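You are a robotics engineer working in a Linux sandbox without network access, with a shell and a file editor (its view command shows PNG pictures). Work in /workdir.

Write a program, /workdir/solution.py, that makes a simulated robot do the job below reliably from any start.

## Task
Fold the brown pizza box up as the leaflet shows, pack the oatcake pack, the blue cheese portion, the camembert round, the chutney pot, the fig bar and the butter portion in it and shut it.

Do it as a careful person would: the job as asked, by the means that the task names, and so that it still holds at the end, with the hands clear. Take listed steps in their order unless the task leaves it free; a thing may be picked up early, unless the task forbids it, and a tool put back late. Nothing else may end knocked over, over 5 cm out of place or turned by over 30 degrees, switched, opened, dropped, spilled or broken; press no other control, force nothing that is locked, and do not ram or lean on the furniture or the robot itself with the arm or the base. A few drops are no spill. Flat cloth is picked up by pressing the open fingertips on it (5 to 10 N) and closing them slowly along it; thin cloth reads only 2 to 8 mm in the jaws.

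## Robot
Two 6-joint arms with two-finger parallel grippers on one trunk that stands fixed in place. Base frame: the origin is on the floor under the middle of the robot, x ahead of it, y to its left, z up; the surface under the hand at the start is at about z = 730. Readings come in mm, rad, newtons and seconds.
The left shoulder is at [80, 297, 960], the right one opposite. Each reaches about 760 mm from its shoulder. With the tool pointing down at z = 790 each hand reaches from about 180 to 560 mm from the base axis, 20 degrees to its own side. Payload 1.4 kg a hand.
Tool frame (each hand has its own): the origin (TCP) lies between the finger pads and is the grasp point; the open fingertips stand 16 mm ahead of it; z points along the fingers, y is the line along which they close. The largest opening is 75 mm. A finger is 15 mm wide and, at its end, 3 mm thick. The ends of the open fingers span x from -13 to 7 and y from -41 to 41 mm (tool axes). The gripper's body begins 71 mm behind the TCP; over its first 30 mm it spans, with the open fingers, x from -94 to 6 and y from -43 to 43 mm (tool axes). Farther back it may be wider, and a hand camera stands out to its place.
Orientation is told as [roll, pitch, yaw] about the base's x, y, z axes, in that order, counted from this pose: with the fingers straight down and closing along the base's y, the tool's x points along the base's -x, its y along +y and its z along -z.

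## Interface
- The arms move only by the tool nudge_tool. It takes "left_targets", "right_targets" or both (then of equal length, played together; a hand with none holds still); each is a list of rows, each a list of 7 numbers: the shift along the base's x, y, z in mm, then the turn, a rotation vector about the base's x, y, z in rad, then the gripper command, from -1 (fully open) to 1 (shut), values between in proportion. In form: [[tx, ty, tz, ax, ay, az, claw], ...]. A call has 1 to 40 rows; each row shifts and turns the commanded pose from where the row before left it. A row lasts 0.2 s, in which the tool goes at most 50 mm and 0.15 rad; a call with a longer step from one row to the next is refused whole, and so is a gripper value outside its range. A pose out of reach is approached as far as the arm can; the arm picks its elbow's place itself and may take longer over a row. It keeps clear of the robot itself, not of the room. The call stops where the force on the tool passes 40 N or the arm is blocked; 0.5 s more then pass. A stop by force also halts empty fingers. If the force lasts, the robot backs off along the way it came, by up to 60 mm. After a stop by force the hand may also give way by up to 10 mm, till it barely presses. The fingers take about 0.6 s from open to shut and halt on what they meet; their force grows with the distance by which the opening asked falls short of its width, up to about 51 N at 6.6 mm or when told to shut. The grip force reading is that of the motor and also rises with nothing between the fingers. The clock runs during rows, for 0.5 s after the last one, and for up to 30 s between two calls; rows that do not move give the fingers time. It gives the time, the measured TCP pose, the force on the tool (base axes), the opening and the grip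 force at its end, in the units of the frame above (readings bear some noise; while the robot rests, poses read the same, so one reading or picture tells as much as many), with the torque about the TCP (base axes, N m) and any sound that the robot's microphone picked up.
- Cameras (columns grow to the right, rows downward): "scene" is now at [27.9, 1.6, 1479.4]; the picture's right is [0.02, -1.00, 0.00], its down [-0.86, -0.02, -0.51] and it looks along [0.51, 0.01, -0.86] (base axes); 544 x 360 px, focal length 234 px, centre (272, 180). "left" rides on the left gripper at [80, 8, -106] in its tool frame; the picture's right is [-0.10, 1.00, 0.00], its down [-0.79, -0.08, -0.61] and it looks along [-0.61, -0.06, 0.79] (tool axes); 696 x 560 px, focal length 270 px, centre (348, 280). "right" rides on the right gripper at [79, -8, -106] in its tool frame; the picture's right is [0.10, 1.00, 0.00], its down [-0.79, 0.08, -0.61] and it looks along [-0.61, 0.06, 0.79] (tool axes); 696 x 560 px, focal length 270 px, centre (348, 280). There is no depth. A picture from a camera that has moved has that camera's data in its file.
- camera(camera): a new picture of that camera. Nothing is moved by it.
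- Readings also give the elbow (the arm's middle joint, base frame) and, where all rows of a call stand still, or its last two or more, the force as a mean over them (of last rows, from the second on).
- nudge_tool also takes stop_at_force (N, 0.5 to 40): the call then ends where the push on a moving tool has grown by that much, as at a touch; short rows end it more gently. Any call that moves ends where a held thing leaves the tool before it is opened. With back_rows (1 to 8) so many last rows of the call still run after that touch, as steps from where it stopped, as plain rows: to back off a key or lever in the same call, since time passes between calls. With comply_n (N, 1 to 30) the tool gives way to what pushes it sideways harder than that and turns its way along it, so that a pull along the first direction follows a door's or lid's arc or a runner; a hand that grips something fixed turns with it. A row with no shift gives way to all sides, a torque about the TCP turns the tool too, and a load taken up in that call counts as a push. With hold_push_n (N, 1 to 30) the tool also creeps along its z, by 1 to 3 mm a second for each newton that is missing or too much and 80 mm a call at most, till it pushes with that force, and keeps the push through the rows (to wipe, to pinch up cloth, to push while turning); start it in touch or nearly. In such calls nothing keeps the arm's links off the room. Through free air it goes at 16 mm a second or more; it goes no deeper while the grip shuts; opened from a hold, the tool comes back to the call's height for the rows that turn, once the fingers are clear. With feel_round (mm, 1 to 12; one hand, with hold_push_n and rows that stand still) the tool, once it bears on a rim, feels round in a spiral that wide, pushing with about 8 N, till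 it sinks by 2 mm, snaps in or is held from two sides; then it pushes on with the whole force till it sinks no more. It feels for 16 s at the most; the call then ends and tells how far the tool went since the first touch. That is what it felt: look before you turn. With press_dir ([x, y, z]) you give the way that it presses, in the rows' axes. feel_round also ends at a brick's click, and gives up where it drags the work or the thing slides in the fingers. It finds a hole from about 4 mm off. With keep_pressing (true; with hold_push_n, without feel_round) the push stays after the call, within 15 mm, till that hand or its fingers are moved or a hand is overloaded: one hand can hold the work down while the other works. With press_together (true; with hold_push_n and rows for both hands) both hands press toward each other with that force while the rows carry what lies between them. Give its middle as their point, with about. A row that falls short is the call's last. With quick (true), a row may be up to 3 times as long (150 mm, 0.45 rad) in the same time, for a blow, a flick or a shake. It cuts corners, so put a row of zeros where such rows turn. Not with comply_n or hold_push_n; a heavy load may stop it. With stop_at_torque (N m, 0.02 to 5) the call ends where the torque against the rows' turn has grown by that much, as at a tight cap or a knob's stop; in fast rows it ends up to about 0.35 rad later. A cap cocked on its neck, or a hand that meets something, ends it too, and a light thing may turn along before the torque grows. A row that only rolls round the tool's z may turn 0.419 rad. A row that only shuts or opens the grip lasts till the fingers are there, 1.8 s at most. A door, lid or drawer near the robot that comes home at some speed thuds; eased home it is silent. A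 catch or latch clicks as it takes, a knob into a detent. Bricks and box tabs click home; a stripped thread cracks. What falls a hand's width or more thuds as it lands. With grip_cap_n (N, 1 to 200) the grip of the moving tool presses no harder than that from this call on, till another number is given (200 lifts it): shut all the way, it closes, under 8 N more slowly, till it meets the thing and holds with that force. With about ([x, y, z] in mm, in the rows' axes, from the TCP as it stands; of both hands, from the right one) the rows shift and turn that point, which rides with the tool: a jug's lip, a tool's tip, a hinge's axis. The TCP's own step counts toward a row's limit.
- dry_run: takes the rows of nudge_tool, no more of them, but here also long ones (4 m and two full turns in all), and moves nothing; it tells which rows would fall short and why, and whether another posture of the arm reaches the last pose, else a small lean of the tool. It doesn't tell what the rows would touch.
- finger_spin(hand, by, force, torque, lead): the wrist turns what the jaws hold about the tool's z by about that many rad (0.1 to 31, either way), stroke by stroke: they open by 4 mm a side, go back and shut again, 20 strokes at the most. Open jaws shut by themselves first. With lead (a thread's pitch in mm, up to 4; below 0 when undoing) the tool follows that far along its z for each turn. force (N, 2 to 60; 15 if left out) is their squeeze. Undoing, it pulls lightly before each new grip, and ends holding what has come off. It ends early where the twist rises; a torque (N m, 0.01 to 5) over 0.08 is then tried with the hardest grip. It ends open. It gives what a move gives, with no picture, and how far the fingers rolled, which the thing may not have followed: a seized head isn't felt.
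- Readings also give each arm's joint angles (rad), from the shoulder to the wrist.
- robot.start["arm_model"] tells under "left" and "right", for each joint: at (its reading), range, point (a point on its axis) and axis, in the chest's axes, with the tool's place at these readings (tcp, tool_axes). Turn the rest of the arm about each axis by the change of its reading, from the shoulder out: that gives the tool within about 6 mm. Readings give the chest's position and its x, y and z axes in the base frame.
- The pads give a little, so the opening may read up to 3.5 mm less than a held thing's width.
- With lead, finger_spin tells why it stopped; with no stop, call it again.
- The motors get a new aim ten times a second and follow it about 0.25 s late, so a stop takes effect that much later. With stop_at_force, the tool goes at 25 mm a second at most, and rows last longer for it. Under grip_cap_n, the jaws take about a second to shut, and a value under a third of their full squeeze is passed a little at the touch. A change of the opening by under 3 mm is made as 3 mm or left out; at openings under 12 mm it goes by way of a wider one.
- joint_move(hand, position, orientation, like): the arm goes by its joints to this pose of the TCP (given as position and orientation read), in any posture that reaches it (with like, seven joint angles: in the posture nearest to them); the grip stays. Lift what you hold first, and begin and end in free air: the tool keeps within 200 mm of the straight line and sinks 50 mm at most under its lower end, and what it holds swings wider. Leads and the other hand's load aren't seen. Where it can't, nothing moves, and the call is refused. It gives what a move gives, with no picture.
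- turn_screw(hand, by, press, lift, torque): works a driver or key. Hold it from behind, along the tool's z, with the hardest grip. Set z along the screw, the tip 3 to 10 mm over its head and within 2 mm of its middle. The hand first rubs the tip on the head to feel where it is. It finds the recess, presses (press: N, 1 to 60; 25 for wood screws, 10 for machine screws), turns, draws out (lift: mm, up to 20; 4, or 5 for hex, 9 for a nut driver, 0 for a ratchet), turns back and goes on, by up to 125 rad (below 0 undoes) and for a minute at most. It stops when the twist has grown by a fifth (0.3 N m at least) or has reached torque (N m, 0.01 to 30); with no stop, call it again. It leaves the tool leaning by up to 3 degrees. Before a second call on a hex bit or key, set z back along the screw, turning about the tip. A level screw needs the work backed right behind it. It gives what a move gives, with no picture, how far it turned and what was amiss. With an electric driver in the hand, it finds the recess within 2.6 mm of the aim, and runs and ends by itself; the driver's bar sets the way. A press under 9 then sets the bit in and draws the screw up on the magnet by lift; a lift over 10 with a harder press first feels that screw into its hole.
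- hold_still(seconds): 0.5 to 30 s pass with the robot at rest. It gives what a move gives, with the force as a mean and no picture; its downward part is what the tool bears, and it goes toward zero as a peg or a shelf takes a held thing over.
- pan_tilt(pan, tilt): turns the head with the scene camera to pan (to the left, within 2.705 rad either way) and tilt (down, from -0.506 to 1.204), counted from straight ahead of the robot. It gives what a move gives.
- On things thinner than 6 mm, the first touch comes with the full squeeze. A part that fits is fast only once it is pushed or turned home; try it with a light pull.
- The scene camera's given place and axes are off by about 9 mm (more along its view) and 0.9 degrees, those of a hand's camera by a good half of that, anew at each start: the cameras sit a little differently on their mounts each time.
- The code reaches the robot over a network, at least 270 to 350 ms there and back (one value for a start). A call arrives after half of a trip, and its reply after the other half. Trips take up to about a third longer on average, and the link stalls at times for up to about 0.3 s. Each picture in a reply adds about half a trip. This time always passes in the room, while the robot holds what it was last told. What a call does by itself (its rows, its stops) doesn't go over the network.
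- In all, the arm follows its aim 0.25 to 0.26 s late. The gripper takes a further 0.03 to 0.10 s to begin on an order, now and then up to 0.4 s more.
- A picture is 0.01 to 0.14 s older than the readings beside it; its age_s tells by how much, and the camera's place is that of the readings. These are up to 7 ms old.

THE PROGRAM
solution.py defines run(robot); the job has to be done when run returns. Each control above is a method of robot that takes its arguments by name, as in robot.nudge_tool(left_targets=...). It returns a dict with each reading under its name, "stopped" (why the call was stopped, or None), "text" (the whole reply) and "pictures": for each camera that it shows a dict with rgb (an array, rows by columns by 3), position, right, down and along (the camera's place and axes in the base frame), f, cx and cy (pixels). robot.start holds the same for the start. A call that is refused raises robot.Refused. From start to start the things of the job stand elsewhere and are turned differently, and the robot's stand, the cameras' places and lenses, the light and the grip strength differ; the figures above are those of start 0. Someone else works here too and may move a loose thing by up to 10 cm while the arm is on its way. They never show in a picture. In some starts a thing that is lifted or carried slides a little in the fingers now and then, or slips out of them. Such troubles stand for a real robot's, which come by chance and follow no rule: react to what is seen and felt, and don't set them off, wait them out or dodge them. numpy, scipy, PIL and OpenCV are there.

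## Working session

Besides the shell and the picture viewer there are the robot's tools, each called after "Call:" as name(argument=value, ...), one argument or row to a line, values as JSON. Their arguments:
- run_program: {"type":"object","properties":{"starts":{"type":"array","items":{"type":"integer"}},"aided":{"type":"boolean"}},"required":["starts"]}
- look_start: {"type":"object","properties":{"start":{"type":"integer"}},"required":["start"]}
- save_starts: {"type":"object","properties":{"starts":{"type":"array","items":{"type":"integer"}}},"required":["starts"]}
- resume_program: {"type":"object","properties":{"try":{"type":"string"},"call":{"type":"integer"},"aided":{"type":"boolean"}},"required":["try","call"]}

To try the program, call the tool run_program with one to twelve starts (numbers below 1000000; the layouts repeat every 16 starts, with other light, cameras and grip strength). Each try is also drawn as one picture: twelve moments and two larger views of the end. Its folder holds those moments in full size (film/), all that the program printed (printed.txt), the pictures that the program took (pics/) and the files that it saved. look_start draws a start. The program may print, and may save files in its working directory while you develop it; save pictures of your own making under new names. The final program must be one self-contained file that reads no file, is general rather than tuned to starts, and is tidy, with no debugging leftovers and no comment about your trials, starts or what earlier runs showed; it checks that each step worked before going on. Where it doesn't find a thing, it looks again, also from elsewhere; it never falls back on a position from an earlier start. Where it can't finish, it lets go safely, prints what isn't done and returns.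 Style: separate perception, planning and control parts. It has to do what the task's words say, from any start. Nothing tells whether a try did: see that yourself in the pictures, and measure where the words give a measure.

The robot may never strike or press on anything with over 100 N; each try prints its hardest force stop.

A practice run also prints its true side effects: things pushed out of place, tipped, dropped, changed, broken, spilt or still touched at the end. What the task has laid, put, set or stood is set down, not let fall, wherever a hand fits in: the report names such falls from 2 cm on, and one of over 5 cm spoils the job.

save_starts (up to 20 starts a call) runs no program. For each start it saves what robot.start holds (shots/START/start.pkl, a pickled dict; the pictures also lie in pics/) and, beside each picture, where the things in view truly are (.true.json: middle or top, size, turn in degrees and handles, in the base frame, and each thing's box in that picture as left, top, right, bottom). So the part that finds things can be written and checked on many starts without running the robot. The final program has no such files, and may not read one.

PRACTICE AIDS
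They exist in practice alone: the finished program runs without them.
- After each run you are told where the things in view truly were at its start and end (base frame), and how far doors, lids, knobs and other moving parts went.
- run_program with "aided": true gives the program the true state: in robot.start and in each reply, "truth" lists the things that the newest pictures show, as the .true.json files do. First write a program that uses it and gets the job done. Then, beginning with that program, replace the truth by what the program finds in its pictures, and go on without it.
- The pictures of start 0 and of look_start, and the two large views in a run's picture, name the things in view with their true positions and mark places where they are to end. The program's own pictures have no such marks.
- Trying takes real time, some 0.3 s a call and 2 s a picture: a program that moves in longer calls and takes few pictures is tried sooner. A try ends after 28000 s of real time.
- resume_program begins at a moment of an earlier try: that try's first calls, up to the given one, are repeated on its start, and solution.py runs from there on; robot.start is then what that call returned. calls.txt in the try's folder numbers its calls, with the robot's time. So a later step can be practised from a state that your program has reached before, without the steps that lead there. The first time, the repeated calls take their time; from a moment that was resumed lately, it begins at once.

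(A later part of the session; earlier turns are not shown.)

Call:
run_program(
  starts=[64,65,66,67,68,69,70,71,72,73,74,77],
  aided=true,
)

```text
start 64: the program ran to its end; ended at 621 s after 215 calls; force stops 1, the hardest at 40 N; side effects: none; picture: runs/061_start64/film.png
truly, at the start (base frame, mm): brown pizza box middle [495.0, -238.0, 731.0], turned 177.0 degrees; oatcake pack middle [366.0, 188.0, 743.0], turned -80.0 degrees; brown pizza box inside top [495.0, -240.0, 733.0], turned 177.0 degrees; blue cheese portion middle [378.0, 113.0, 742.0], turned -80.0 degrees; camembert round middle [450.0, 202.0, 743.0], turned -80.0 degrees; chutney pot middle [462.0, 127.0, 743.0], turned -80.0 degrees; fig bar middle [533.0, 216.0, 742.0], turned -80.0 degrees; butter portion middle [546.0, 141.0, 742.0], turned -80.0 degrees; brown pizza box right front ear middle [382.0, -108.0, 731.0], turned to -0.0 degrees (shut 90.0, open 0.0); steel tray middle [456.0, 164.0, 736.0], turned -80.0 degrees; brown pizza box right side middle [377.0, -232.0, 731.0], turned to 0.0 degrees (shut 90.0, open 0.0); brown pizza box front wall middle [501.0, -114.0, 731.0], turned to -0.0 degrees (shut 90.0, open 0.0); brown pizza box wall top middle [502.0, -86.0, 731.0], turned to -0.0 degrees (shut 90.0, open 0.0); brown pizza box inner wall middle [503.0, -59.0, 731.0], turned to 0.0 degrees (shut 90.0, open 0.0); brown pizza box right back ear middle [371.0, -356.0, 731.0], turned to 0.0 degrees (shut 90.0, open 0.0); brown pizza box left front ear middle [619.0, -118.0, 731.0], turned to -0.0 degrees (shut 90.0, open 0.0)
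truly, at the end (base frame, mm): brown pizza box middle [394.0, -174.0, 731.0], turned 180.0 degrees; oatcake pack middle [366.0, 188.0, 743.0], turned -80.0 degrees; brown pizza box inside top [394.0, -176.0, 733.0], turned 180.0 degrees; blue cheese portion middle [378.0, 113.0, 742.0], turned -80.0 degrees; camembert round middle [450.0, 202.0, 743.0], turned -80.0 degrees; chutney pot middle [462.0, 127.0, 743.0], turned -80.0 degrees; fig bar middle [533.0, 216.0, 742.0], turned -80.0 degrees; butter portion middle [546.0, 141.0, 742.0], turned -80.0 degrees; brown pizza box lid flap middle [393.0, -530.0, 732.0], turned to 0.0 degrees (shut 90.0, open 0.0); brown pizza box right lid wing middle [285.0, -419.0, 732.0], turned to 0.2 degrees (shut 90.0, open 0.0); brown pizza box lid middle [393.0, -416.0, 731.0], turned to -0.0 degrees (shut 90.0, open 0.0); steel tray middle [456.0, 164.0, 736.0], turned -80.0 degrees; brown pizza box left lid wing middle [502.0, -420.0, 732.0], turned to 0.1 degrees (shut 90.0, open 0.0); brown pizza box right back ear middle [325.0, -272.0, 758.0], turned to 84.1 degrees (shut 90.0, open 0.0); brown pizza box back wall middle [394.0, -298.0, 731.0], turned to 0.0 degrees (shut 90.0, open 0.0); brown pizza box left back ear middle [461.0, -272.0, 757.0], turned to 84.4 degrees (shut 90.0, open 0.0)
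truly, parts that move: brown pizza box right front ear turns from 90 (shut) to 0 (open) degrees: -0 at the start, -14.3 to 150.3 on the way, 89.3 at the end; brown pizza box right side turns from 90 (shut) to 0 (open) degrees: 0 at the start, 0 to 142.8 on the way, 85.3 at the end; brown pizza box front wall turns from 90 (shut) to 0 (open) degrees: -0 at the start, -1.7 to 90.6 on the way, 50.7 at the end; brown pizza box wall top turns from 90 (shut) to 0 (open) degrees: -0 at the start, -0.2 to 97.1 on the way, 49.6 at the end; brown pizza box inner wall turns from 90 (shut) to 0 (open) degrees: 0 at the start, 0 to 56.9 on the way, 26.7 at the end; brown pizza box right back ear turns from 90 (shut) to 0 (open) degrees: 0 at the start, -14.6 to 149.7 on the way, 84.1 at the end; brown pizza box left front ear turns from 90 (shut) to 0 (open) degrees: -0 at the start, -27.8 to 147.5 on the way, 88 at the end; brown pizza box back wall turns from 90 (shut) to 0 (open) degrees: -0 at the start, -0.1 to 0.3 on the way, 0 at the end
Not done: roll the front wall; fold the flap; fold the near wing; fold the far wing; raise the back wall; pack the foods; shut the lid

start 65: the program ran to its end; ended at 1143 s after 422 calls; force stops 0; side effects: none; picture: runs/061_start65/film.png
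truly, at the start (base frame, mm): brown pizza box middle [403.0, -279.0, 731.0], turned 154.0 degrees; oatcake pack middle [350.0, 71.0, 743.0], turned -87.0 degrees; brown pizza box inside top [402.0, -281.0, 733.0], turned 154.0 degrees; blue cheese portion middle [355.0, -5.0, 742.0], turned -87.0 degrees; camembert round middle [435.0, 76.0, 743.0], turned -87.0 degrees; chutney pot middle [440.0, 0.0, 743.0], turned -87.0 degrees; fig bar middle [520.0, 81.0, 742.0], turned -87.0 degrees; butter portion middle [525.0, 5.0, 742.0], turned -87.0 degrees; brown pizza box right side middle [296.0, -228.0, 731.0], turned to 0.0 degrees (shut 90.0, open 0.0); brown pizza box right front ear middle [351.0, -115.0, 731.0], turned to -0.0 degrees (shut 90.0, open 0.0); brown pizza box right back ear middle [243.0, -339.0, 731.0], turned to 0.0 degrees (shut 90.0, open 0.0); brown pizza box front wall middle [457.0, -168.0, 731.0], turned to -0.0 degrees (shut 90.0, open 0.0); brown pizza box wall top middle [469.0, -143.0, 731.0], turned to -0.0 degrees (shut 90.0, open 0.0); brown pizza box inner wall middle [481.0, -118.0, 731.0], turned to 0.0 degrees (shut 90.0, open 0.0); brown pizza box back wall middle [349.0, -391.0, 731.0], turned to -0.0 degrees (shut 90.0, open 0.0); steel tray middle [437.0, 38.0, 736.0], turned -87.0 degrees
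truly, at the end (base frame, mm): brown pizza box middle [423.0, -106.0, 731.0], turned 178.0 degrees; oatcake pack middle [416.0, -149.0, 742.0], turned 177.0 degrees; brown pizza box inside top [423.0, -107.0, 733.0], turned 178.0 degrees; blue cheese portion middle [366.0, -148.0, 741.0], turned 178.0 degrees; camembert round middle [419.0, -72.0, 742.0], turned -108.0 degrees; chutney pot middle [474.0, -77.0, 742.0], turned -107.0 degrees; fig bar middle [373.0, -70.0, 741.0], turned -2.0 degrees; butter portion middle [470.0, -149.0, 741.0], turned 177.0 degrees; brown pizza box right lid wing middle [330.0, -202.0, 864.0], turned to 88.7 degrees (shut 90.0, open 0.0); brown pizza box lid middle [419.0, -225.0, 863.0], turned to 45.7 degrees (shut 90.0, open 0.0); steel tray middle [438.0, 75.0, 736.0], turned -92.0 degrees; brown pizza box lid flap middle [420.0, -194.0, 956.0], turned to 85.7 degrees (shut 90.0, open 0.0); brown pizza box back wall middle [419.0, -220.0, 751.0], turned to 50.8 degrees (shut 90.0, open 0.0); brown pizza box wall top middle [426.0, -10.0, 781.0], turned to 82.9 degrees (shut 90.0, open 0.0); brown pizza box left lid wing middle [510.0, -209.0, 864.0], turned to 87.9 degrees (shut 90.0, open 0.0); brown pizza box front wall middle [427.0, -6.0, 756.0], turned to 89.5 degrees (shut 90.0, open 0.0)
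truly, parts that move: brown pizza box right side turns from 90 (shut) to 0 (open) degrees: 0 at the start, 0 to 144.1 on the way, 89.6 at the end; brown pizza box right front ear turns from 90 (shut) to 0 (open) degrees: -0 at the start, -18.1 to 150.7 on the way, 89.6 at the end; brown pizza box right back ear turns from 90 (shut) to 0 (open) degrees: 0 at the start, -18.5 to 150.2 on the way, 86.8 at the end; brown pizza box front wall turns from 90 (shut) to 0 (open) degrees: -0 at the start, -1.2 to 90.7 on the way, 89.5 at the end; brown pizza box wall top turns from 90 (shut) to 0 (open) degrees: -0 at the start, -0.1 to 98 on the way, 82.9 at the end; brown pizza box inner wall turns from 90 (shut) to 0 (open) degrees: 0 at the start, -0.8 to 108.6 on the way, 96.2 at the end; brown pizza box back wall turns from 90 (shut) to 0 (open) degrees: -0 at the start, -1.6 to 90.6 on the way, 50.8 at the end; brown pizza box left side turns from 90 (shut) to 0 (open) degrees: 0 at the start, 0 to 146 on the way, 89 at the end
Not done: shut the lid

start 66: the program ran to its end; ended at 652 s after 240 calls; force stops 1, the hardest at 40 N; side effects: none; picture: runs/061_start66/film.png
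truly, at the start (base frame, mm): brown pizza box middle [547.0, -152.0, 731.0], turned 158.0 degrees; oatcake pack middle [489.0, 178.0, 743.0], turned 5.0 degrees; brown pizza box inside top [546.0, -154.0, 733.0], turned 158.0 degrees; blue cheese portion middle [565.0, 184.0, 742.0], turned 5.0 degrees; camembert round middle [482.0, 262.0, 743.0], turned 5.0 degrees; chutney pot middle [558.0, 269.0, 743.0], turned 5.0 degrees; fig bar middle [475.0, 347.0, 742.0], turned 5.0 degrees; butter portion middle [551.0, 353.0, 742.0], turned 5.0 degrees; brown pizza box right side middle [436.0, -109.0, 731.0], turned to 0.0 degrees (shut 90.0, open 0.0); brown pizza box right back ear middle [391.0, -223.0, 731.0], turned to 0.0 degrees (shut 90.0, open 0.0); brown pizza box right front ear middle [483.0, 8.0, 731.0], turned to -0.0 degrees (shut 90.0, open 0.0); brown pizza box right lid wing middle [355.0, -340.0, 731.0], turned to 0.0 degrees (shut 90.0, open 0.0); brown pizza box back wall middle [501.0, -267.0, 731.0], turned to -0.0 degrees (shut 90.0, open 0.0); brown pizza box front wall middle [592.0, -37.0, 731.0], turned to -0.0 degrees (shut 90.0, open 0.0); brown pizza box wall top middle [603.0, -11.0, 731.0], turned to -0.0 degrees (shut 90.0, open 0.0); brown pizza box inner wall middle [613.0, 14.0, 731.0], turned to 0.0 degrees (shut 90.0, open 0.0)
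truly, at the end (base frame, mm): brown pizza box middle [443.0, -129.0, 731.0], turned 179.0 degrees; oatcake pack middle [489.0, 178.0, 743.0], turned 5.0 degrees; brown pizza box inside top [443.0, -131.0, 733.0], turned 179.0 degrees; blue cheese portion middle [565.0, 184.0, 742.0], turned 5.0 degrees; camembert round middle [482.0, 262.0, 743.0], turned 5.0 degrees; chutney pot middle [558.0, 269.0, 743.0], turned 5.0 degrees; fig bar middle [475.0, 347.0, 742.0], turned 5.0 degrees; butter portion middle [551.0, 353.0, 742.0], turned 5.0 degrees; brown pizza box lid flap middle [440.0, -485.0, 732.0], turned to 0.0 degrees (shut 90.0, open 0.0); brown pizza box right lid wing middle [332.0, -374.0, 732.0], turned to -0.0 degrees (shut 90.0, open 0.0); steel tray middle [520.0, 265.0, 736.0], turned 5.0 degrees; brown pizza box lid middle [441.0, -371.0, 732.0], turned to -0.0 degrees (shut 90.0, open 0.0); brown pizza box right back ear middle [371.0, -227.0, 760.0], turned to 83.7 degrees (shut 90.0, open 0.0); brown pizza box left lid wing middle [549.0, -376.0, 732.0], turned to 0.2 degrees (shut 90.0, open 0.0); brown pizza box back wall middle [442.0, -253.0, 732.0], turned to 0.0 degrees (shut 90.0, open 0.0); brown pizza box wall top middle [444.0, 1.0, 774.0], turned to 28.5 degrees (shut 90.0, open 0.0)
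truly, parts that move: brown pizza box right side turns from 90 (shut) to 0 (open) degrees: 0 at the start, 0 to 137.2 on the way, 81.9 at the end; brown pizza box right back ear turns from 90 (shut) to 0 (open) degrees: 0 at the start, -4 to 149.5 on the way, 83.7 at the end; brown pizza box right front ear turns from 90 (shut) to 0 (open) degrees: -0 at the start, -3.9 to 150.8 on the way, 89.3 at the end; brown pizza box right lid wing turns from 90 (shut) to 0 (open) degrees: 0 at the start, 0 to 0 on the way, -0 at the end; brown pizza box back wall turns from 90 (shut) to 0 (open) degrees: -0 at the start, -0.5 to 0.4 on the way, 0 at the end; brown pizza box front wall turns from 90 (shut) to 0 (open) degrees: -0 at the start, -1.3 to 90.7 on the way, 52.1 at the end; brown pizza box wall top turns from 90 (shut) to 0 (open) degrees: -0 at the start, -0.1 to 59.7 on the way, 28.5 at the end; brown pizza box inner wall turns from 90 (shut) to 0 (open) degrees: 0 at the start, 0 to 130.9 on the way, 76.9 at the end
Not done: roll the front wall; fold the flap; fold the near wing; fold the far wing; raise the back wall; pack the foods; shut the lid

start 67: the program ran to its end; ended at 586 s after 207 calls; force stops 0; side effects: none; picture: runs/061_start67/film.png
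truly, at the start (base frame, mm): brown pizza box middle [419.0, -136.0, 731.0], turned -179.0 degrees; oatcake pack middle [337.0, 185.0, 743.0], turned -85.0 degrees; brown pizza box inside top [419.0, -138.0, 733.0], turned -179.0 degrees; blue cheese portion middle [344.0, 109.0, 742.0], turned -85.0 degrees; camembert round middle [422.0, 192.0, 743.0], turned -85.0 degrees; chutney pot middle [428.0, 116.0, 743.0], turned -85.0 degrees; fig bar middle [506.0, 199.0, 742.0], turned -85.0 degrees; butter portion middle [513.0, 124.0, 742.0], turned -85.0 degrees; brown pizza box right front ear middle [297.0, -15.0, 731.0], turned to -0.0 degrees (shut 90.0, open 0.0); brown pizza box right side middle [300.0, -139.0, 731.0], turned to 0.0 degrees (shut 90.0, open 0.0); steel tray middle [425.0, 154.0, 736.0], turned -85.0 degrees; brown pizza box front wall middle [415.0, -13.0, 731.0], turned to -0.0 degrees (shut 90.0, open 0.0); brown pizza box wall top middle [415.0, 15.0, 731.0], turned to -0.0 degrees (shut 90.0, open 0.0); brown pizza box inner wall middle [414.0, 43.0, 731.0], turned to 0.0 degrees (shut 90.0, open 0.0); brown pizza box right back ear middle [303.0, -263.0, 731.0], turned to 0.0 degrees (shut 90.0, open 0.0); brown pizza box back wall middle [422.0, -260.0, 731.0], turned to -0.0 degrees (shut 90.0, open 0.0)
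truly, at the end (base frame, mm): brown pizza box middle [405.0, -161.0, 732.0], turned 180.0 degrees; oatcake pack middle [337.0, 186.0, 743.0], turned -85.0 degrees; brown pizza box inside top [405.0, -163.0, 733.0], turned 180.0 degrees; blue cheese portion middle [343.0, 111.0, 742.0], turned -85.0 degrees; camembert round middle [422.0, 193.0, 743.0], turned -85.0 degrees; chutney pot middle [428.0, 117.0, 743.0], turned -85.0 degrees; fig bar middle [506.0, 200.0, 742.0], turned -85.0 degrees; butter portion middle [513.0, 124.0, 742.0], turned -85.0 degrees; brown pizza box lid flap middle [404.0, -518.0, 732.0], turned to 0.0 degrees (shut 90.0, open 0.0); brown pizza box right lid wing middle [295.0, -407.0, 732.0], turned to 0.3 degrees (shut 90.0, open 0.0); brown pizza box lid middle [404.0, -404.0, 731.0], turned to 0.0 degrees (shut 90.0, open 0.0); steel tray middle [425.0, 156.0, 736.0], turned -85.0 degrees; brown pizza box left lid wing middle [513.0, -407.0, 732.0], turned to 0.1 degrees (shut 90.0, open 0.0); brown pizza box right back ear middle [334.0, -259.0, 760.0], turned to 84.6 degrees (shut 90.0, open 0.0); brown pizza box back wall middle [404.0, -285.0, 732.0], turned to -0.0 degrees (shut 90.0, open 0.0); brown pizza box left back ear middle [472.0, -260.0, 757.0], turned to 83.9 degrees (shut 90.0, open 0.0)
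truly, parts that move: brown pizza box right front ear turns from 90 (shut) to 0 (open) degrees: -0 at the start, -4.5 to 150.8 on the way, 89.8 at the end; brown pizza box right side turns from 90 (shut) to 0 (open) degrees: 0 at the start, 0 to 137.6 on the way, 82.1 at the end; brown pizza box front wall turns from 90 (shut) to 0 (open) degrees: -0 at the start, -1 to 90.6 on the way, 50.9 at the end; brown pizza box wall top turns from 90 (shut) to 0 (open) degrees: -0 at the start, -0.2 to 94.6 on the way, 47.9 at the end; brown pizza box inner wall turns from 90 (shut) to 0 (open) degrees: 0 at the start, 0 to 44 on the way, 22 at the end; brown pizza box right back ear turns from 90 (shut) to 0 (open) degrees: 0 at the start, -4.6 to 150.9 on the way, 84.6 at the end; brown pizza box back wall turns from 90 (shut) to 0 (open) degrees: -0 at the start, -0.8 to 0.2 on the way, -0 at the end; brown pizza box left front ear turns from 90 (shut) to 0 (open) degrees: -0 at the start, -27.8 to 149.6 on the way, 88.9 at the end
Not done: roll the front wall; fold the flap; fold the near wing; fold the far wing; raise the back wall; pack the foods; shut the lid

start 68: the program ran to its end; ended at 1137 s after 424 calls; force stops 0; side effects: none; picture: runs/061_start68/film.png
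truly, at the start (base frame, mm): brown pizza box middle [508.0, -145.0, 731.0], turned -178.0 degrees; oatcake pack middle [455.0, 143.0, 743.0], turned 18.0 degrees; brown pizza box inside top [508.0, -147.0, 733.0], turned -178.0 degrees; blue cheese portion middle [528.0, 166.0, 742.0], turned 18.0 degrees; camembert round middle [429.0, 223.0, 743.0], turned 18.0 degrees; chutney pot middle [501.0, 247.0, 743.0], turned 18.0 degrees; fig bar middle [402.0, 304.0, 742.0], turned 18.0 degrees; butter portion middle [474.0, 328.0, 742.0], turned 18.0 degrees; steel tray middle [465.0, 235.0, 736.0], turned 18.0 degrees; brown pizza box right front ear middle [384.0, -25.0, 731.0], turned to -0.0 degrees (shut 90.0, open 0.0); brown pizza box right side middle [389.0, -150.0, 731.0], turned to 0.0 degrees (shut 90.0, open 0.0); brown pizza box wall top middle [502.0, 6.0, 731.0], turned to -0.0 degrees (shut 90.0, open 0.0); brown pizza box front wall middle [503.0, -22.0, 731.0], turned to -0.0 degrees (shut 90.0, open 0.0); brown pizza box inner wall middle [501.0, 34.0, 731.0], turned to 0.0 degrees (shut 90.0, open 0.0); brown pizza box right back ear middle [394.0, -273.0, 731.0], turned to 0.0 degrees (shut 90.0, open 0.0); brown pizza box left front ear middle [621.0, -16.0, 731.0], turned to -0.0 degrees (shut 90.0, open 0.0)
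truly, at the end (base frame, mm): steel tray middle [465.0, 235.0, 736.0], turned 18.0 degrees; brown pizza box wall top middle [444.0, 69.0, 781.0], turned to 82.3 degrees (shut 90.0, open 0.0); brown pizza box front wall middle [443.0, 72.0, 756.0], turned to 89.5 degrees (shut 90.0, open 0.0); brown pizza box inner wall middle [444.0, 65.0, 757.0], turned to 96.7 degrees (shut 90.0, open 0.0); brown pizza box lid flap middle [444.0, 61.0, 761.0], turned to 87.2 degrees (shut 90.0, open 0.0); brown pizza box right side middle [355.0, -32.0, 756.0], turned to 89.5 degrees (shut 90.0, open 0.0)
truly, parts that move: brown pizza box right front ear turns from 90 (shut) to 0 (open) degrees: -0 at the start, -4.8 to 150.8 on the way, 89.6 at the end; brown pizza box right side turns from 90 (shut) to 0 (open) degrees: 0 at the start, 0 to 137.8 on the way, 89.5 at the end; brown pizza box wall top turns from 90 (shut) to 0 (open) degrees: -0 at the start, -0.1 to 98.3 on the way, 82.3 at the end; brown pizza box front wall turns from 90 (shut) to 0 (open) degrees: -0 at the start, -1.1 to 90.6 on the way, 89.5 at the end; brown pizza box inner wall turns from 90 (shut) to 0 (open) degrees: 0 at the start, 0 to 109 on the way, 96.7 at the end; brown pizza box right back ear turns from 90 (shut) to 0 (open) degrees: 0 at the start, -5 to 149.4 on the way, 89.4 at the end; brown pizza box left front ear turns from 90 (shut) to 0 (open) degrees: -0 at the start, -27.8 to 147.1 on the way, 89.6 at the end; brown pizza box right lid wing turns from 90 (shut) to 0 (open) degrees: 0 at the start, 0 to 151.9 on the way, 89.6 at the end
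Not done: shut the lid

start 69: the program ran to its end; ended at 1069 s after 395 calls; force stops 0; side effects: none; picture: runs/061_start69/film.png
truly, at the start (base frame, mm): brown pizza box middle [394.0, -192.0, 731.0], turned 174.0 degrees; oatcake pack middle [305.0, 111.0, 743.0], turned 9.0 degrees; brown pizza box inside top [394.0, -194.0, 733.0], turned 174.0 degrees; blue cheese portion middle [380.0, 122.0, 742.0], turned 9.0 degrees; camembert round middle [293.0, 195.0, 743.0], turned 9.0 degrees; chutney pot middle [368.0, 206.0, 743.0], turned 9.0 degrees; fig bar middle [280.0, 279.0, 742.0], turned 9.0 degrees; butter portion middle [355.0, 290.0, 742.0], turned 9.0 degrees; brown pizza box right front ear middle [290.0, -55.0, 731.0], turned to -0.0 degrees (shut 90.0, open 0.0); brown pizza box front wall middle [408.0, -69.0, 731.0], turned to -0.0 degrees (shut 90.0, open 0.0); brown pizza box wall top middle [411.0, -41.0, 731.0], turned to -0.0 degrees (shut 90.0, open 0.0); brown pizza box inner wall middle [414.0, -14.0, 731.0], turned to 0.0 degrees (shut 90.0, open 0.0); brown pizza box right side middle [276.0, -179.0, 731.0], turned to 0.0 degrees (shut 90.0, open 0.0); steel tray middle [330.0, 200.0, 736.0], turned 9.0 degrees; brown pizza box left front ear middle [526.0, -81.0, 731.0], turned to -0.0 degrees (shut 90.0, open 0.0); brown pizza box left side middle [512.0, -206.0, 731.0], turned to 0.0 degrees (shut 90.0, open 0.0)
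truly, at the end (base frame, mm): brown pizza box middle [393.0, -37.0, 731.0], turned -168.0 degrees; oatcake pack middle [455.0, -73.0, 742.0], turned 12.0 degrees; brown pizza box inside top [393.0, -38.0, 733.0], turned -168.0 degrees; blue cheese portion middle [335.0, -10.0, 741.0], turned 13.0 degrees; camembert round middle [388.0, -7.0, 742.0], turned 3.0 degrees; chutney pot middle [406.0, -83.0, 742.0], turned -11.0 degrees; fig bar middle [350.0, -91.0, 741.0], turned 13.0 degrees; butter portion middle [439.0, 8.0, 741.0], turned 12.0 degrees; steel tray middle [326.0, 224.0, 736.0], turned 6.0 degrees; brown pizza box wall top middle [372.0, 57.0, 781.0], turned to 82.7 degrees (shut 90.0, open 0.0); brown pizza box front wall middle [372.0, 60.0, 756.0], turned to 89.5 degrees (shut 90.0, open 0.0); red napkin middle [615.0, 348.0, 747.0], its own corners [[594.0, 452.0, 731.0], [522.0, 335.0, 735.0], [606.0, 204.0, 756.0], [717.0, 404.0, 731.0]], 35% lying open; brown pizza box inner wall middle [373.0, 53.0, 757.0], turned to 96.4 degrees (shut 90.0, open 0.0); teal t-shirt middle [638.0, -611.0, 762.0], its own corners (two of the hem, then the upper outer ends) [[559.0, -615.0, 731.0], [631.0, -607.0, 731.0], [687.0, -709.0, 731.0], [583.0, -534.0, 731.0]], the middle of its top edge [722.0, -633.0, 735.0], 20% lying open; brown pizza box right lid wing middle [324.0, -147.0, 862.0], turned to 87.2 degrees (shut 90.0, open 0.0); brown pizza box lid middle [417.0, -147.0, 862.0], turned to 49.0 degrees (shut 90.0, open 0.0)
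truly, parts that move: brown pizza box right front ear turns from 90 (shut) to 0 (open) degrees: -0 at the start, -4 to 150.6 on the way, 89.6 at the end; brown pizza box front wall turns from 90 (shut) to 0 (open) degrees: -0 at the start, -1.2 to 90.6 on the way, 89.5 at the end; brown pizza box wall top turns from 90 (shut) to 0 (open) degrees: -0 at the start, -0.2 to 97.4 on the way, 82.7 at the end; brown pizza box inner wall turns from 90 (shut) to 0 (open) degrees: 0 at the start, 0 to 109.2 on the way, 96.4 at the end; brown pizza box right side turns from 90 (shut) to 0 (open) degrees: 0 at the start, 0 to 137.3 on the way, 89.4 at the end; brown pizza box left front ear turns from 90 (shut) to 0 (open) degrees: -0 at the start, -27.8 to 147.2 on the way, 89.6 at the end; brown pizza box left side turns from 90 (shut) to 0 (open) degrees: 0 at the start, 0 to 147.9 on the way, 89.6 at the end; brown pizza box back wall turns from 90 (shut) to 0 (open) degrees: -0 at the start, -1.5 to 90.6 on the way, 75.1 at the end
Not done: shut the lid

start 70: the program ran to its end; ended at 757 s after 282 calls; force stops 0; side effects: none; picture: runs/061_start70/film.png
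truly, at the start (base frame, mm): brown pizza box middle [533.0, -262.0, 731.0], turned 170.0 degrees; oatcake pack middle [445.0, 153.0, 743.0], turned -100.0 degrees; brown pizza box inside top [533.0, -264.0, 733.0], turned 170.0 degrees; blue cheese portion middle [432.0, 78.0, 742.0], turned -100.0 degrees; camembert round middle [529.0, 138.0, 743.0], turned -100.0 degrees; chutney pot middle [516.0, 63.0, 743.0], turned -100.0 degrees; fig bar middle [613.0, 123.0, 742.0], turned -100.0 degrees; butter portion middle [599.0, 49.0, 742.0], turned -100.0 degrees; brown pizza box right side middle [416.0, -241.0, 731.0], turned to 0.0 degrees (shut 90.0, open 0.0); brown pizza box right front ear middle [439.0, -118.0, 731.0], turned to -0.0 degrees (shut 90.0, open 0.0); brown pizza box right back ear middle [394.0, -362.0, 731.0], turned to 0.0 degrees (shut 90.0, open 0.0); brown pizza box front wall middle [555.0, -141.0, 731.0], turned to -0.0 degrees (shut 90.0, open 0.0); brown pizza box wall top middle [560.0, -113.0, 731.0], turned to -0.0 degrees (shut 90.0, open 0.0); brown pizza box back wall middle [511.0, -384.0, 731.0], turned to -0.0 degrees (shut 90.0, open 0.0); brown pizza box inner wall middle [565.0, -86.0, 731.0], turned to 0.0 degrees (shut 90.0, open 0.0); brown pizza box right lid wing middle [382.0, -484.0, 731.0], turned to 0.0 degrees (shut 90.0, open 0.0)
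truly, at the end (base frame, mm): brown pizza box middle [440.0, -136.0, 731.0], turned -179.0 degrees; oatcake pack middle [445.0, 153.0, 743.0], turned -100.0 degrees; brown pizza box inside top [440.0, -137.0, 733.0], turned -179.0 degrees; blue cheese portion middle [432.0, 79.0, 742.0], turned -100.0 degrees; camembert round middle [529.0, 139.0, 743.0], turned -100.0 degrees; chutney pot middle [516.0, 64.0, 743.0], turned -100.0 degrees; fig bar middle [613.0, 124.0, 742.0], turned -100.0 degrees; butter portion middle [599.0, 49.0, 742.0], turned -100.0 degrees; brown pizza box right lid wing middle [337.0, -384.0, 732.0], turned to 0.0 degrees (shut 90.0, open 0.0); brown pizza box lid flap middle [448.0, -492.0, 732.0], turned to 0.0 degrees (shut 90.0, open 0.0); brown pizza box lid middle [445.0, -378.0, 732.0], turned to -0.1 degrees (shut 90.0, open 0.0); brown pizza box right back ear middle [373.0, -236.0, 759.0], turned to 83.7 degrees (shut 90.0, open 0.0); brown pizza box left lid wing middle [554.0, -379.0, 732.0], turned to 0.2 degrees (shut 90.0, open 0.0); brown pizza box back wall middle [443.0, -259.0, 732.0], turned to 0.1 degrees (shut 90.0, open 0.0); steel tray middle [522.0, 101.0, 736.0], turned -100.0 degrees; brown pizza box inner wall middle [437.0, 7.0, 778.0], turned to 57.8 degrees (shut 90.0, open 0.0)
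truly, parts that move: brown pizza box right side turns from 90 (shut) to 0 (open) degrees: 0 at the start, 0 to 140.3 on the way, 83.8 at the end; brown pizza box right front ear turns from 90 (shut) to 0 (open) degrees: -0 at the start, -8.9 to 150.6 on the way, 86.8 at the end; brown pizza box right back ear turns from 90 (shut) to 0 (open) degrees: 0 at the start, -9.2 to 149.7 on the way, 83.7 at the end; brown pizza box front wall turns from 90 (shut) to 0 (open) degrees: -0 at the start, -1.2 to 90.7 on the way, 21.4 at the end; brown pizza box wall top turns from 90 (shut) to 0 (open) degrees: -0 at the start, -0.2 to 60.2 on the way, 24.6 at the end; brown pizza box back wall turns from 90 (shut) to 0 (open) degrees: -0 at the start, -0.2 to 0.4 on the way, 0.1 at the end; brown pizza box inner wall turns from 90 (shut) to 0 (open) degrees: 0 at the start, 0 to 131.6 on the way, 57.8 at the end; brown pizza box right lid wing turns from 90 (shut) to 0 (open) degrees: 0 at the start, 0 to 0 on the way, 0 at the end
Not done: roll the front wall; fold the flap; fold the near wing; fold the far wing; raise the back wall; pack the foods; shut the lid

start 71: the program ran to its end; ended at 549 s after 196 calls; force stops 0; side effects: none; picture: runs/061_start71/film.png
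truly, at the start (base frame, mm): brown pizza box middle [512.0, -208.0, 731.0], turned 167.0 degrees; oatcake pack middle [430.0, 197.0, 743.0], turned -99.0 degrees; brown pizza box inside top [511.0, -209.0, 733.0], turned 167.0 degrees; blue cheese portion middle [418.0, 122.0, 742.0], turned -99.0 degrees; camembert round middle [514.0, 183.0, 743.0], turned -99.0 degrees; chutney pot middle [502.0, 109.0, 743.0], turned -99.0 degrees; fig bar middle [598.0, 170.0, 742.0], turned -99.0 degrees; butter portion middle [586.0, 95.0, 742.0], turned -99.0 degrees; brown pizza box right side middle [396.0, -181.0, 731.0], turned to 0.0 degrees (shut 90.0, open 0.0); brown pizza box right front ear middle [424.0, -59.0, 731.0], turned to -0.0 degrees (shut 90.0, open 0.0); steel tray middle [508.0, 146.0, 736.0], turned -99.0 degrees; brown pizza box right back ear middle [369.0, -301.0, 731.0], turned to 0.0 degrees (shut 90.0, open 0.0); brown pizza box front wall middle [540.0, -87.0, 731.0], turned to -0.0 degrees (shut 90.0, open 0.0); brown pizza box wall top middle [546.0, -60.0, 731.0], turned to -0.0 degrees (shut 90.0, open 0.0); brown pizza box inner wall middle [552.0, -33.0, 731.0], turned to 0.0 degrees (shut 90.0, open 0.0); brown pizza box back wall middle [484.0, -328.0, 731.0], turned to -0.0 degrees (shut 90.0, open 0.0)
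truly, at the end (base frame, mm): brown pizza box middle [439.0, -196.0, 731.0], turned 180.0 degrees; oatcake pack middle [430.0, 197.0, 743.0], turned -99.0 degrees; brown pizza box inside top [439.0, -198.0, 733.0], turned 180.0 degrees; blue cheese portion middle [418.0, 122.0, 742.0], turned -99.0 degrees; camembert round middle [514.0, 183.0, 743.0], turned -99.0 degrees; chutney pot middle [502.0, 109.0, 743.0], turned -99.0 degrees; fig bar middle [598.0, 170.0, 742.0], turned -99.0 degrees; butter portion middle [586.0, 95.0, 742.0], turned -99.0 degrees; brown pizza box right lid wing middle [329.0, -441.0, 731.0], turned to 0.0 degrees (shut 90.0, open 0.0); brown pizza box lid flap middle [437.0, -552.0, 732.0], turned to 0.0 degrees (shut 90.0, open 0.0); brown pizza box lid middle [438.0, -438.0, 731.0], turned to 0.0 degrees (shut 90.0, open 0.0); brown pizza box right back ear middle [369.0, -294.0, 759.0], turned to 83.9 degrees (shut 90.0, open 0.0); brown pizza box back wall middle [438.0, -320.0, 731.0], turned to -0.0 degrees (shut 90.0, open 0.0); brown pizza box left lid wing middle [547.0, -442.0, 732.0], turned to 0.1 degrees (shut 90.0, open 0.0); steel tray middle [508.0, 146.0, 736.0], turned -99.0 degrees; brown pizza box left back ear middle [506.0, -295.0, 757.0], turned to 84.2 degrees (shut 90.0, open 0.0)
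truly, parts that move: brown pizza box right side turns from 90 (shut) to 0 (open) degrees: 0 at the start, 0 to 139.5 on the way, 83.3 at the end; brown pizza box right front ear turns from 90 (shut) to 0 (open) degrees: -0 at the start, -7.3 to 150.5 on the way, 89.6 at the end; brown pizza box right back ear turns from 90 (shut) to 0 (open) degrees: 0 at the start, -7.6 to 149.9 on the way, 83.9 at the end; brown pizza box front wall turns from 90 (shut) to 0 (open) degrees: -0 at the start, -2.2 to 90.7 on the way, 51.1 at the end; brown pizza box wall top turns from 90 (shut) to 0 (open) degrees: -0 at the start, -0.1 to 98.5 on the way, 54.2 at the end; brown pizza box inner wall turns from 90 (shut) to 0 (open) degrees: 0 at the start, 0 to 56.8 on the way, 27.9 at the end; brown pizza box back wall turns from 90 (shut) to 0 (open) degrees: -0 at the start, -0.2 to 0.3 on the way, -0 at the end; brown pizza box right lid wing turns from 90 (shut) to 0 (open) degrees: 0 at the start, 0 to 0 on the way, 0 at the end
Not done: roll the front wall; fold the flap; fold the near wing; fold the far wing; raise the back wall; pack the foods; shut the lid

start 72: the program ran to its end; ended at 544 s after 189 calls; force stops 0; side effects: none; picture: runs/061_start72/film.png
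truly, at the start (base frame, mm): brown pizza box middle [470.0, -182.0, 731.0], turned 173.0 degrees; oatcake pack middle [525.0, 261.0, 743.0], turned 144.0 degrees; brown pizza box inside top [469.0, -183.0, 733.0], turned 173.0 degrees; blue cheese portion middle [463.0, 305.0, 742.0], turned 144.0 degrees; camembert round middle [476.0, 192.0, 743.0], turned 144.0 degrees; chutney pot middle [414.0, 236.0, 743.0], turned 144.0 degrees; fig bar middle [426.0, 123.0, 742.0], turned 144.0 degrees; butter portion middle [365.0, 167.0, 742.0], turned 144.0 degrees; brown pizza box right front ear middle [368.0, -42.0, 731.0], turned to -0.0 degrees (shut 90.0, open 0.0); brown pizza box right side middle [352.0, -166.0, 731.0], turned to 0.0 degrees (shut 90.0, open 0.0); brown pizza box front wall middle [486.0, -59.0, 731.0], turned to -0.0 degrees (shut 90.0, open 0.0); brown pizza box wall top middle [489.0, -31.0, 731.0], turned to -0.0 degrees (shut 90.0, open 0.0); steel tray middle [445.0, 214.0, 736.0], turned 144.0 degrees; brown pizza box inner wall middle [493.0, -4.0, 731.0], turned to 0.0 degrees (shut 90.0, open 0.0); brown pizza box right back ear middle [336.0, -288.0, 731.0], turned to 0.0 degrees (shut 90.0, open 0.0); brown pizza box back wall middle [453.0, -304.0, 731.0], turned to -0.0 degrees (shut 90.0, open 0.0)
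truly, at the end (base frame, mm): brown pizza box middle [405.0, -182.0, 731.0], turned 179.0 degrees; oatcake pack middle [525.0, 261.0, 743.0], turned 144.0 degrees; brown pizza box inside top [405.0, -184.0, 733.0], turned 179.0 degrees; blue cheese portion middle [463.0, 305.0, 742.0], turned 144.0 degrees; camembert round middle [476.0, 192.0, 743.0], turned 144.0 degrees; chutney pot middle [414.0, 236.0, 743.0], turned 144.0 degrees; fig bar middle [426.0, 123.0, 742.0], turned 144.0 degrees; butter portion middle [365.0, 167.0, 742.0], turned 144.0 degrees; brown pizza box lid flap middle [401.0, -538.0, 732.0], turned to 0.1 degrees (shut 90.0, open 0.0); brown pizza box right lid wing middle [293.0, -426.0, 732.0], turned to 0.3 degrees (shut 90.0, open 0.0); brown pizza box lid middle [402.0, -424.0, 731.0], turned to 0.0 degrees (shut 90.0, open 0.0); steel tray middle [445.0, 214.0, 736.0], turned 144.0 degrees; brown pizza box right back ear middle [334.0, -280.0, 759.0], turned to 83.4 degrees (shut 90.0, open 0.0); brown pizza box left lid wing middle [511.0, -429.0, 732.0], turned to 0.1 degrees (shut 90.0, open 0.0); brown pizza box back wall middle [403.0, -306.0, 731.0], turned to -0.0 degrees (shut 90.0, open 0.0); brown pizza box left back ear middle [471.0, -281.0, 757.0], turned to 84.5 degrees (shut 90.0, open 0.0)
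truly, parts that move: brown pizza box right front ear turns from 90 (shut) to 0 (open) degrees: -0 at the start, -7 to 150.9 on the way, 89.4 at the end; brown pizza box right side turns from 90 (shut) to 0 (open) degrees: 0 at the start, 0 to 139.4 on the way, 83.2 at the end; brown pizza box front wall turns from 90 (shut) to 0 (open) degrees: -0 at the start, -1.1 to 90.7 on the way, 50.7 at the end; brown pizza box wall top turns from 90 (shut) to 0 (open) degrees: -0 at the start, -0.2 to 95.2 on the way, 48.5 at the end; brown pizza box inner wall turns from 90 (shut) to 0 (open) degrees: 0 at the start, 0 to 41.9 on the way, 20.6 at the end; brown pizza box right back ear turns from 90 (shut) to 0 (open) degrees: 0 at the start, -7.3 to 149.3 on the way, 83.4 at the end; brown pizza box back wall turns from 90 (shut) to 0 (open) degrees: -0 at the start, -0.4 to 0.3 on the way, -0 at the end; brown pizza box right lid wing turns from 90 (shut) to 0 (open) degrees: 0 at the start, 0 to 0.3 on the way, 0.3 at the end
Not done: roll the front wall; fold the flap; fold the near wing; fold the far wing; raise the back wall; pack the foods; shut the lid

start 73: the program ran to its end; ended at 652 s after 253 calls; force stops 0; side effects: none; picture: runs/061_start73/film.png
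truly, at the start (base frame, mm): brown pizza box middle [461.0, -306.0, 731.0], turned 179.0 degrees; oatcake pack middle [402.0, 14.0, 743.0], turned -9.0 degrees; brown pizza box inside top [461.0, -308.0, 733.0], turned 179.0 degrees; blue cheese portion middle [477.0, 2.0, 742.0], turned -9.0 degrees; camembert round middle [415.0, 98.0, 743.0], turned -9.0 degrees; chutney pot middle [491.0, 86.0, 743.0], turned -9.0 degrees; fig bar middle [429.0, 182.0, 742.0], turned -9.0 degrees; butter portion middle [504.0, 170.0, 742.0], turned -9.0 degrees; brown pizza box right front ear middle [346.0, -178.0, 731.0], turned to -0.0 degrees (shut 90.0, open 0.0); brown pizza box wall top middle [465.0, -155.0, 731.0], turned to -0.0 degrees (shut 90.0, open 0.0); brown pizza box front wall middle [464.0, -182.0, 731.0], turned to -0.0 degrees (shut 90.0, open 0.0); brown pizza box inner wall middle [465.0, -127.0, 731.0], turned to 0.0 degrees (shut 90.0, open 0.0); brown pizza box right side middle [342.0, -303.0, 731.0], turned to 0.0 degrees (shut 90.0, open 0.0); steel tray middle [453.0, 92.0, 736.0], turned -9.0 degrees; brown pizza box left front ear middle [582.0, -184.0, 731.0], turned to -0.0 degrees (shut 90.0, open 0.0); brown pizza box left side middle [579.0, -309.0, 731.0], turned to 0.0 degrees (shut 90.0, open 0.0)
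truly, at the end (base frame, mm): brown pizza box middle [403.0, -182.0, 732.0], turned -179.0 degrees; oatcake pack middle [402.0, 14.0, 743.0], turned -9.0 degrees; brown pizza box inside top [403.0, -183.0, 733.0], turned -179.0 degrees; blue cheese portion middle [477.0, 2.0, 742.0], turned -9.0 degrees; camembert round middle [415.0, 98.0, 743.0], turned -9.0 degrees; chutney pot middle [491.0, 86.0, 743.0], turned -9.0 degrees; fig bar middle [429.0, 182.0, 742.0], turned -9.0 degrees; butter portion middle [504.0, 170.0, 742.0], turned -9.0 degrees; brown pizza box right lid wing middle [300.0, -430.0, 732.0], turned to 0.3 degrees (shut 90.0, open 0.0); brown pizza box lid flap middle [411.0, -538.0, 732.0], turned to 0.1 degrees (shut 90.0, open 0.0); brown pizza box lid middle [409.0, -424.0, 731.0], turned to 0.0 degrees (shut 90.0, open 0.0); brown pizza box right back ear middle [335.0, -282.0, 759.0], turned to 84.1 degrees (shut 90.0, open 0.0); brown pizza box left lid wing middle [517.0, -425.0, 732.0], turned to 0.1 degrees (shut 90.0, open 0.0); brown pizza box back wall middle [406.0, -306.0, 732.0], turned to -0.0 degrees (shut 90.0, open 0.0); steel tray middle [453.0, 92.0, 736.0], turned -9.0 degrees; brown pizza box left back ear middle [473.0, -279.0, 757.0], turned to 83.9 degrees (shut 90.0, open 0.0)
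truly, parts that move: brown pizza box right front ear turns from 90 (shut) to 0 (open) degrees: -0 at the start, -5 to 150.5 on the way, 89.8 at the end; brown pizza box wall top turns from 90 (shut) to 0 (open) degrees: -0 at the start, -0.2 to 26.3 on the way, 9 at the end; brown pizza box front wall turns from 90 (shut) to 0 (open) degrees: -0 at the start, -0.9 to 90.7 on the way, 41 at the end; brown pizza box inner wall turns from 90 (shut) to 0 (open) degrees: 0 at the start, 0 to 128.8 on the way, 64.4 at the end; brown pizza box right side turns from 90 (shut) to 0 (open) degrees: 0 at the start, 0 to 137.9 on the way, 82.3 at the end; brown pizza box left front ear turns from 90 (shut) to 0 (open) degrees: -0 at the start, -27.3 to 145.3 on the way, 86.7 at the end; brown pizza box left side turns from 90 (shut) to 0 (open) degrees: 0 at the start, 0 to 147.3 on the way, 87.9 at the end; brown pizza box right back ear turns from 90 (shut) to 0 (open) degrees: 0 at the start, -5.2 to 149.9 on the way, 84.1 at the end
Not done: roll the front wall; fold the flap; fold the near wing; fold the far wing; raise the back wall; pack the foods; shut the lid

start 74: the program ran to its end; ended at 681 s after 255 calls; force stops 1, the hardest at 40 N; side effects: none; picture: runs/061_start74/film.png
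truly, at the start (base frame, mm): brown pizza box middle [396.0, -283.0, 731.0], turned -178.0 degrees; oatcake pack middle [331.0, 125.0, 743.0], turned -109.0 degrees; brown pizza box inside top [396.0, -285.0, 733.0], turned -178.0 degrees; blue cheese portion middle [306.0, 53.0, 742.0], turned -109.0 degrees; camembert round middle [411.0, 98.0, 743.0], turned -109.0 degrees; chutney pot middle [387.0, 26.0, 743.0], turned -109.0 degrees; fig bar middle [492.0, 71.0, 742.0], turned -109.0 degrees; butter portion middle [467.0, -1.0, 742.0], turned -109.0 degrees; steel tray middle [399.0, 62.0, 736.0], turned -109.0 degrees; brown pizza box right front ear middle [272.0, -164.0, 731.0], turned to -0.0 degrees (shut 90.0, open 0.0); brown pizza box wall top middle [390.0, -132.0, 731.0], turned to -0.0 degrees (shut 90.0, open 0.0); brown pizza box front wall middle [391.0, -160.0, 731.0], turned to -0.0 degrees (shut 90.0, open 0.0); brown pizza box inner wall middle [388.0, -105.0, 731.0], turned to 0.0 degrees (shut 90.0, open 0.0); brown pizza box right side middle [278.0, -289.0, 731.0], turned to 0.0 degrees (shut 90.0, open 0.0); brown pizza box left front ear middle [509.0, -153.0, 731.0], turned to -0.0 degrees (shut 90.0, open 0.0); brown pizza box left side middle [515.0, -278.0, 731.0], turned to 0.0 degrees (shut 90.0, open 0.0)
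truly, at the end (base frame, mm): brown pizza box middle [427.0, -207.0, 732.0], turned 179.0 degrees; oatcake pack middle [331.0, 125.0, 743.0], turned -109.0 degrees; brown pizza box inside top [427.0, -208.0, 733.0], turned 179.0 degrees; blue cheese portion middle [306.0, 53.0, 742.0], turned -109.0 degrees; camembert round middle [411.0, 98.0, 743.0], turned -109.0 degrees; chutney pot middle [387.0, 26.0, 743.0], turned -109.0 degrees; fig bar middle [492.0, 71.0, 742.0], turned -109.0 degrees; butter portion middle [467.0, -1.0, 742.0], turned -109.0 degrees; brown pizza box right lid wing middle [316.0, -451.0, 732.0], turned to 0.5 degrees (shut 90.0, open 0.0); brown pizza box lid flap middle [424.0, -545.0, 752.0], turned to 85.0 degrees (shut 90.0, open 0.0); brown pizza box lid middle [424.0, -449.0, 731.0], turned to 0.0 degrees (shut 90.0, open 0.0); brown pizza box right back ear middle [359.0, -305.0, 756.0], turned to 83.9 degrees (shut 90.0, open 0.0); brown pizza box back wall middle [426.0, -330.0, 732.0], turned to -0.0 degrees (shut 90.0, open 0.0); brown pizza box left lid wing middle [533.0, -453.0, 732.0], turned to 0.3 degrees (shut 90.0, open 0.0); brown pizza box left back ear middle [492.0, -306.0, 756.0], turned to 83.7 degrees (shut 90.0, open 0.0); steel tray middle [399.0, 62.0, 736.0], turned -109.0 degrees
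truly, parts that move: brown pizza box right front ear turns from 90 (shut) to 0 (open) degrees: -0 at the start, -1.5 to 150.6 on the way, 89.6 at the end; brown pizza box wall top turns from 90 (shut) to 0 (open) degrees: -0 at the start, -0.2 to 98.6 on the way, 82.5 at the end; brown pizza box front wall turns from 90 (shut) to 0 (open) degrees: -0 at the start, -2.2 to 90.8 on the way, 89.5 at the end; brown pizza box inner wall turns from 90 (shut) to 0 (open) degrees: 0 at the start, 0 to 107.7 on the way, 96.6 at the end; brown pizza box right side turns from 90 (shut) to 0 (open) degrees: 0 at the start, 0 to 135.5 on the way, 90.8 at the end; brown pizza box left front ear turns from 90 (shut) to 0 (open) degrees: -0 at the start, -27.8 to 146.9 on the way, 89.6 at the end; brown pizza box left side turns from 90 (shut) to 0 (open) degrees: 0 at the start, 0 to 147.5 on the way, 88.1 at the end; brown pizza box back wall turns from 90 (shut) to 0 (open) degrees: -0 at the start, -0.2 to 0.5 on the way, -0 at the end
Not done: fold the near wing; fold the far wing; raise the back wall; pack the foods; shut the lid

start 77: the program ran to its end; ended at 761 s after 279 calls; force stops 1, the hardest at 40 N; side effects: none; picture: runs/061_start77/film.png
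truly, at the start (base frame, mm): brown pizza box middle [414.0, -173.0, 731.0], turned -178.0 degrees; oatcake pack middle [392.0, 196.0, 743.0], turned -91.0 degrees; brown pizza box inside top [414.0, -175.0, 733.0], turned -178.0 degrees; blue cheese portion middle [391.0, 120.0, 742.0], turned -91.0 degrees; camembert round middle [477.0, 195.0, 743.0], turned -91.0 degrees; chutney pot middle [476.0, 119.0, 743.0], turned -91.0 degrees; fig bar middle [562.0, 194.0, 742.0], turned -91.0 degrees; butter portion middle [561.0, 118.0, 742.0], turned -91.0 degrees; steel tray middle [477.0, 157.0, 736.0], turned -91.0 degrees; brown pizza box inner wall middle [408.0, 6.0, 731.0], turned to 0.0 degrees (shut 90.0, open 0.0); brown pizza box right front ear middle [291.0, -52.0, 731.0], turned to -0.0 degrees (shut 90.0, open 0.0); brown pizza box wall top middle [409.0, -21.0, 731.0], turned to -0.0 degrees (shut 90.0, open 0.0); brown pizza box right side middle [296.0, -177.0, 731.0], turned to -0.0 degrees (shut 90.0, open 0.0); brown pizza box front wall middle [410.0, -49.0, 731.0], turned to -0.0 degrees (shut 90.0, open 0.0); brown pizza box left front ear middle [528.0, -44.0, 731.0], turned to -0.0 degrees (shut 90.0, open 0.0); brown pizza box right back ear middle [300.0, -300.0, 731.0], turned to 0.0 degrees (shut 90.0, open 0.0)
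truly, at the end (base frame, mm): brown pizza box middle [407.0, -165.0, 731.0], turned -180.0 degrees; oatcake pack middle [392.0, 196.0, 743.0], turned -91.0 degrees; brown pizza box inside top [407.0, -167.0, 733.0], turned -180.0 degrees; blue cheese portion middle [391.0, 120.0, 742.0], turned -91.0 degrees; camembert round middle [477.0, 195.0, 743.0], turned -91.0 degrees; chutney pot middle [476.0, 119.0, 743.0], turned -91.0 degrees; fig bar middle [562.0, 194.0, 742.0], turned -91.0 degrees; butter portion middle [561.0, 118.0, 742.0], turned -91.0 degrees; brown pizza box lid flap middle [408.0, -521.0, 732.0], turned to 0.1 degrees (shut 90.0, open 0.0); brown pizza box right lid wing middle [299.0, -411.0, 732.0], turned to 0.3 degrees (shut 90.0, open 0.0); brown pizza box lid middle [408.0, -407.0, 731.0], turned to -0.0 degrees (shut 90.0, open 0.0); steel tray middle [477.0, 157.0, 736.0], turned -91.0 degrees; brown pizza box right back ear middle [337.0, -264.0, 759.0], turned to 83.7 degrees (shut 90.0, open 0.0); brown pizza box left lid wing middle [516.0, -410.0, 732.0], turned to 0.2 degrees (shut 90.0, open 0.0); brown pizza box back wall middle [407.0, -289.0, 731.0], turned to 0.0 degrees (shut 90.0, open 0.0); brown pizza box left back ear middle [475.0, -263.0, 757.0], turned to 84.1 degrees (shut 90.0, open 0.0)
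truly, parts that move: brown pizza box inner wall turns from 90 (shut) to 0 (open) degrees: 0 at the start, -0.1 to 124 on the way, 73 at the end; brown pizza box right front ear turns from 90 (shut) to 0 (open) degrees: -0 at the start, -5.3 to 150.2 on the way, 88.9 at the end; brown pizza box wall top turns from 90 (shut) to 0 (open) degrees: -0 at the start, -3.1 to 77.5 on the way, 29.6 at the end; brown pizza box right side turns from 90 (shut) to 0 (open) degrees: -0 at the start, -0 to 138.1 on the way, 82.4 at the end; brown pizza box front wall turns from 90 (shut) to 0 (open) degrees: -0 at the start, -2.5 to 90.7 on the way, 52 at the end; brown pizza box left front ear turns from 90 (shut) to 0 (open) degrees: -0 at the start, -27.8 to 150 on the way, 88.1 at the end; brown pizza box right back ear turns from 90 (shut) to 0 (open) degrees: 0 at the start, -5.5 to 149.8 on the way, 83.7 at the end; brown pizza box back wall turns from 90 (shut) to 0 (open) degrees: -0 at the start, -0.1 to 0.7 on the way, 0 at the end
Not done: roll the front wall; fold the flap; fold the near wing; fold the far wing; raise the back wall; pack the foods; shut the lid
```

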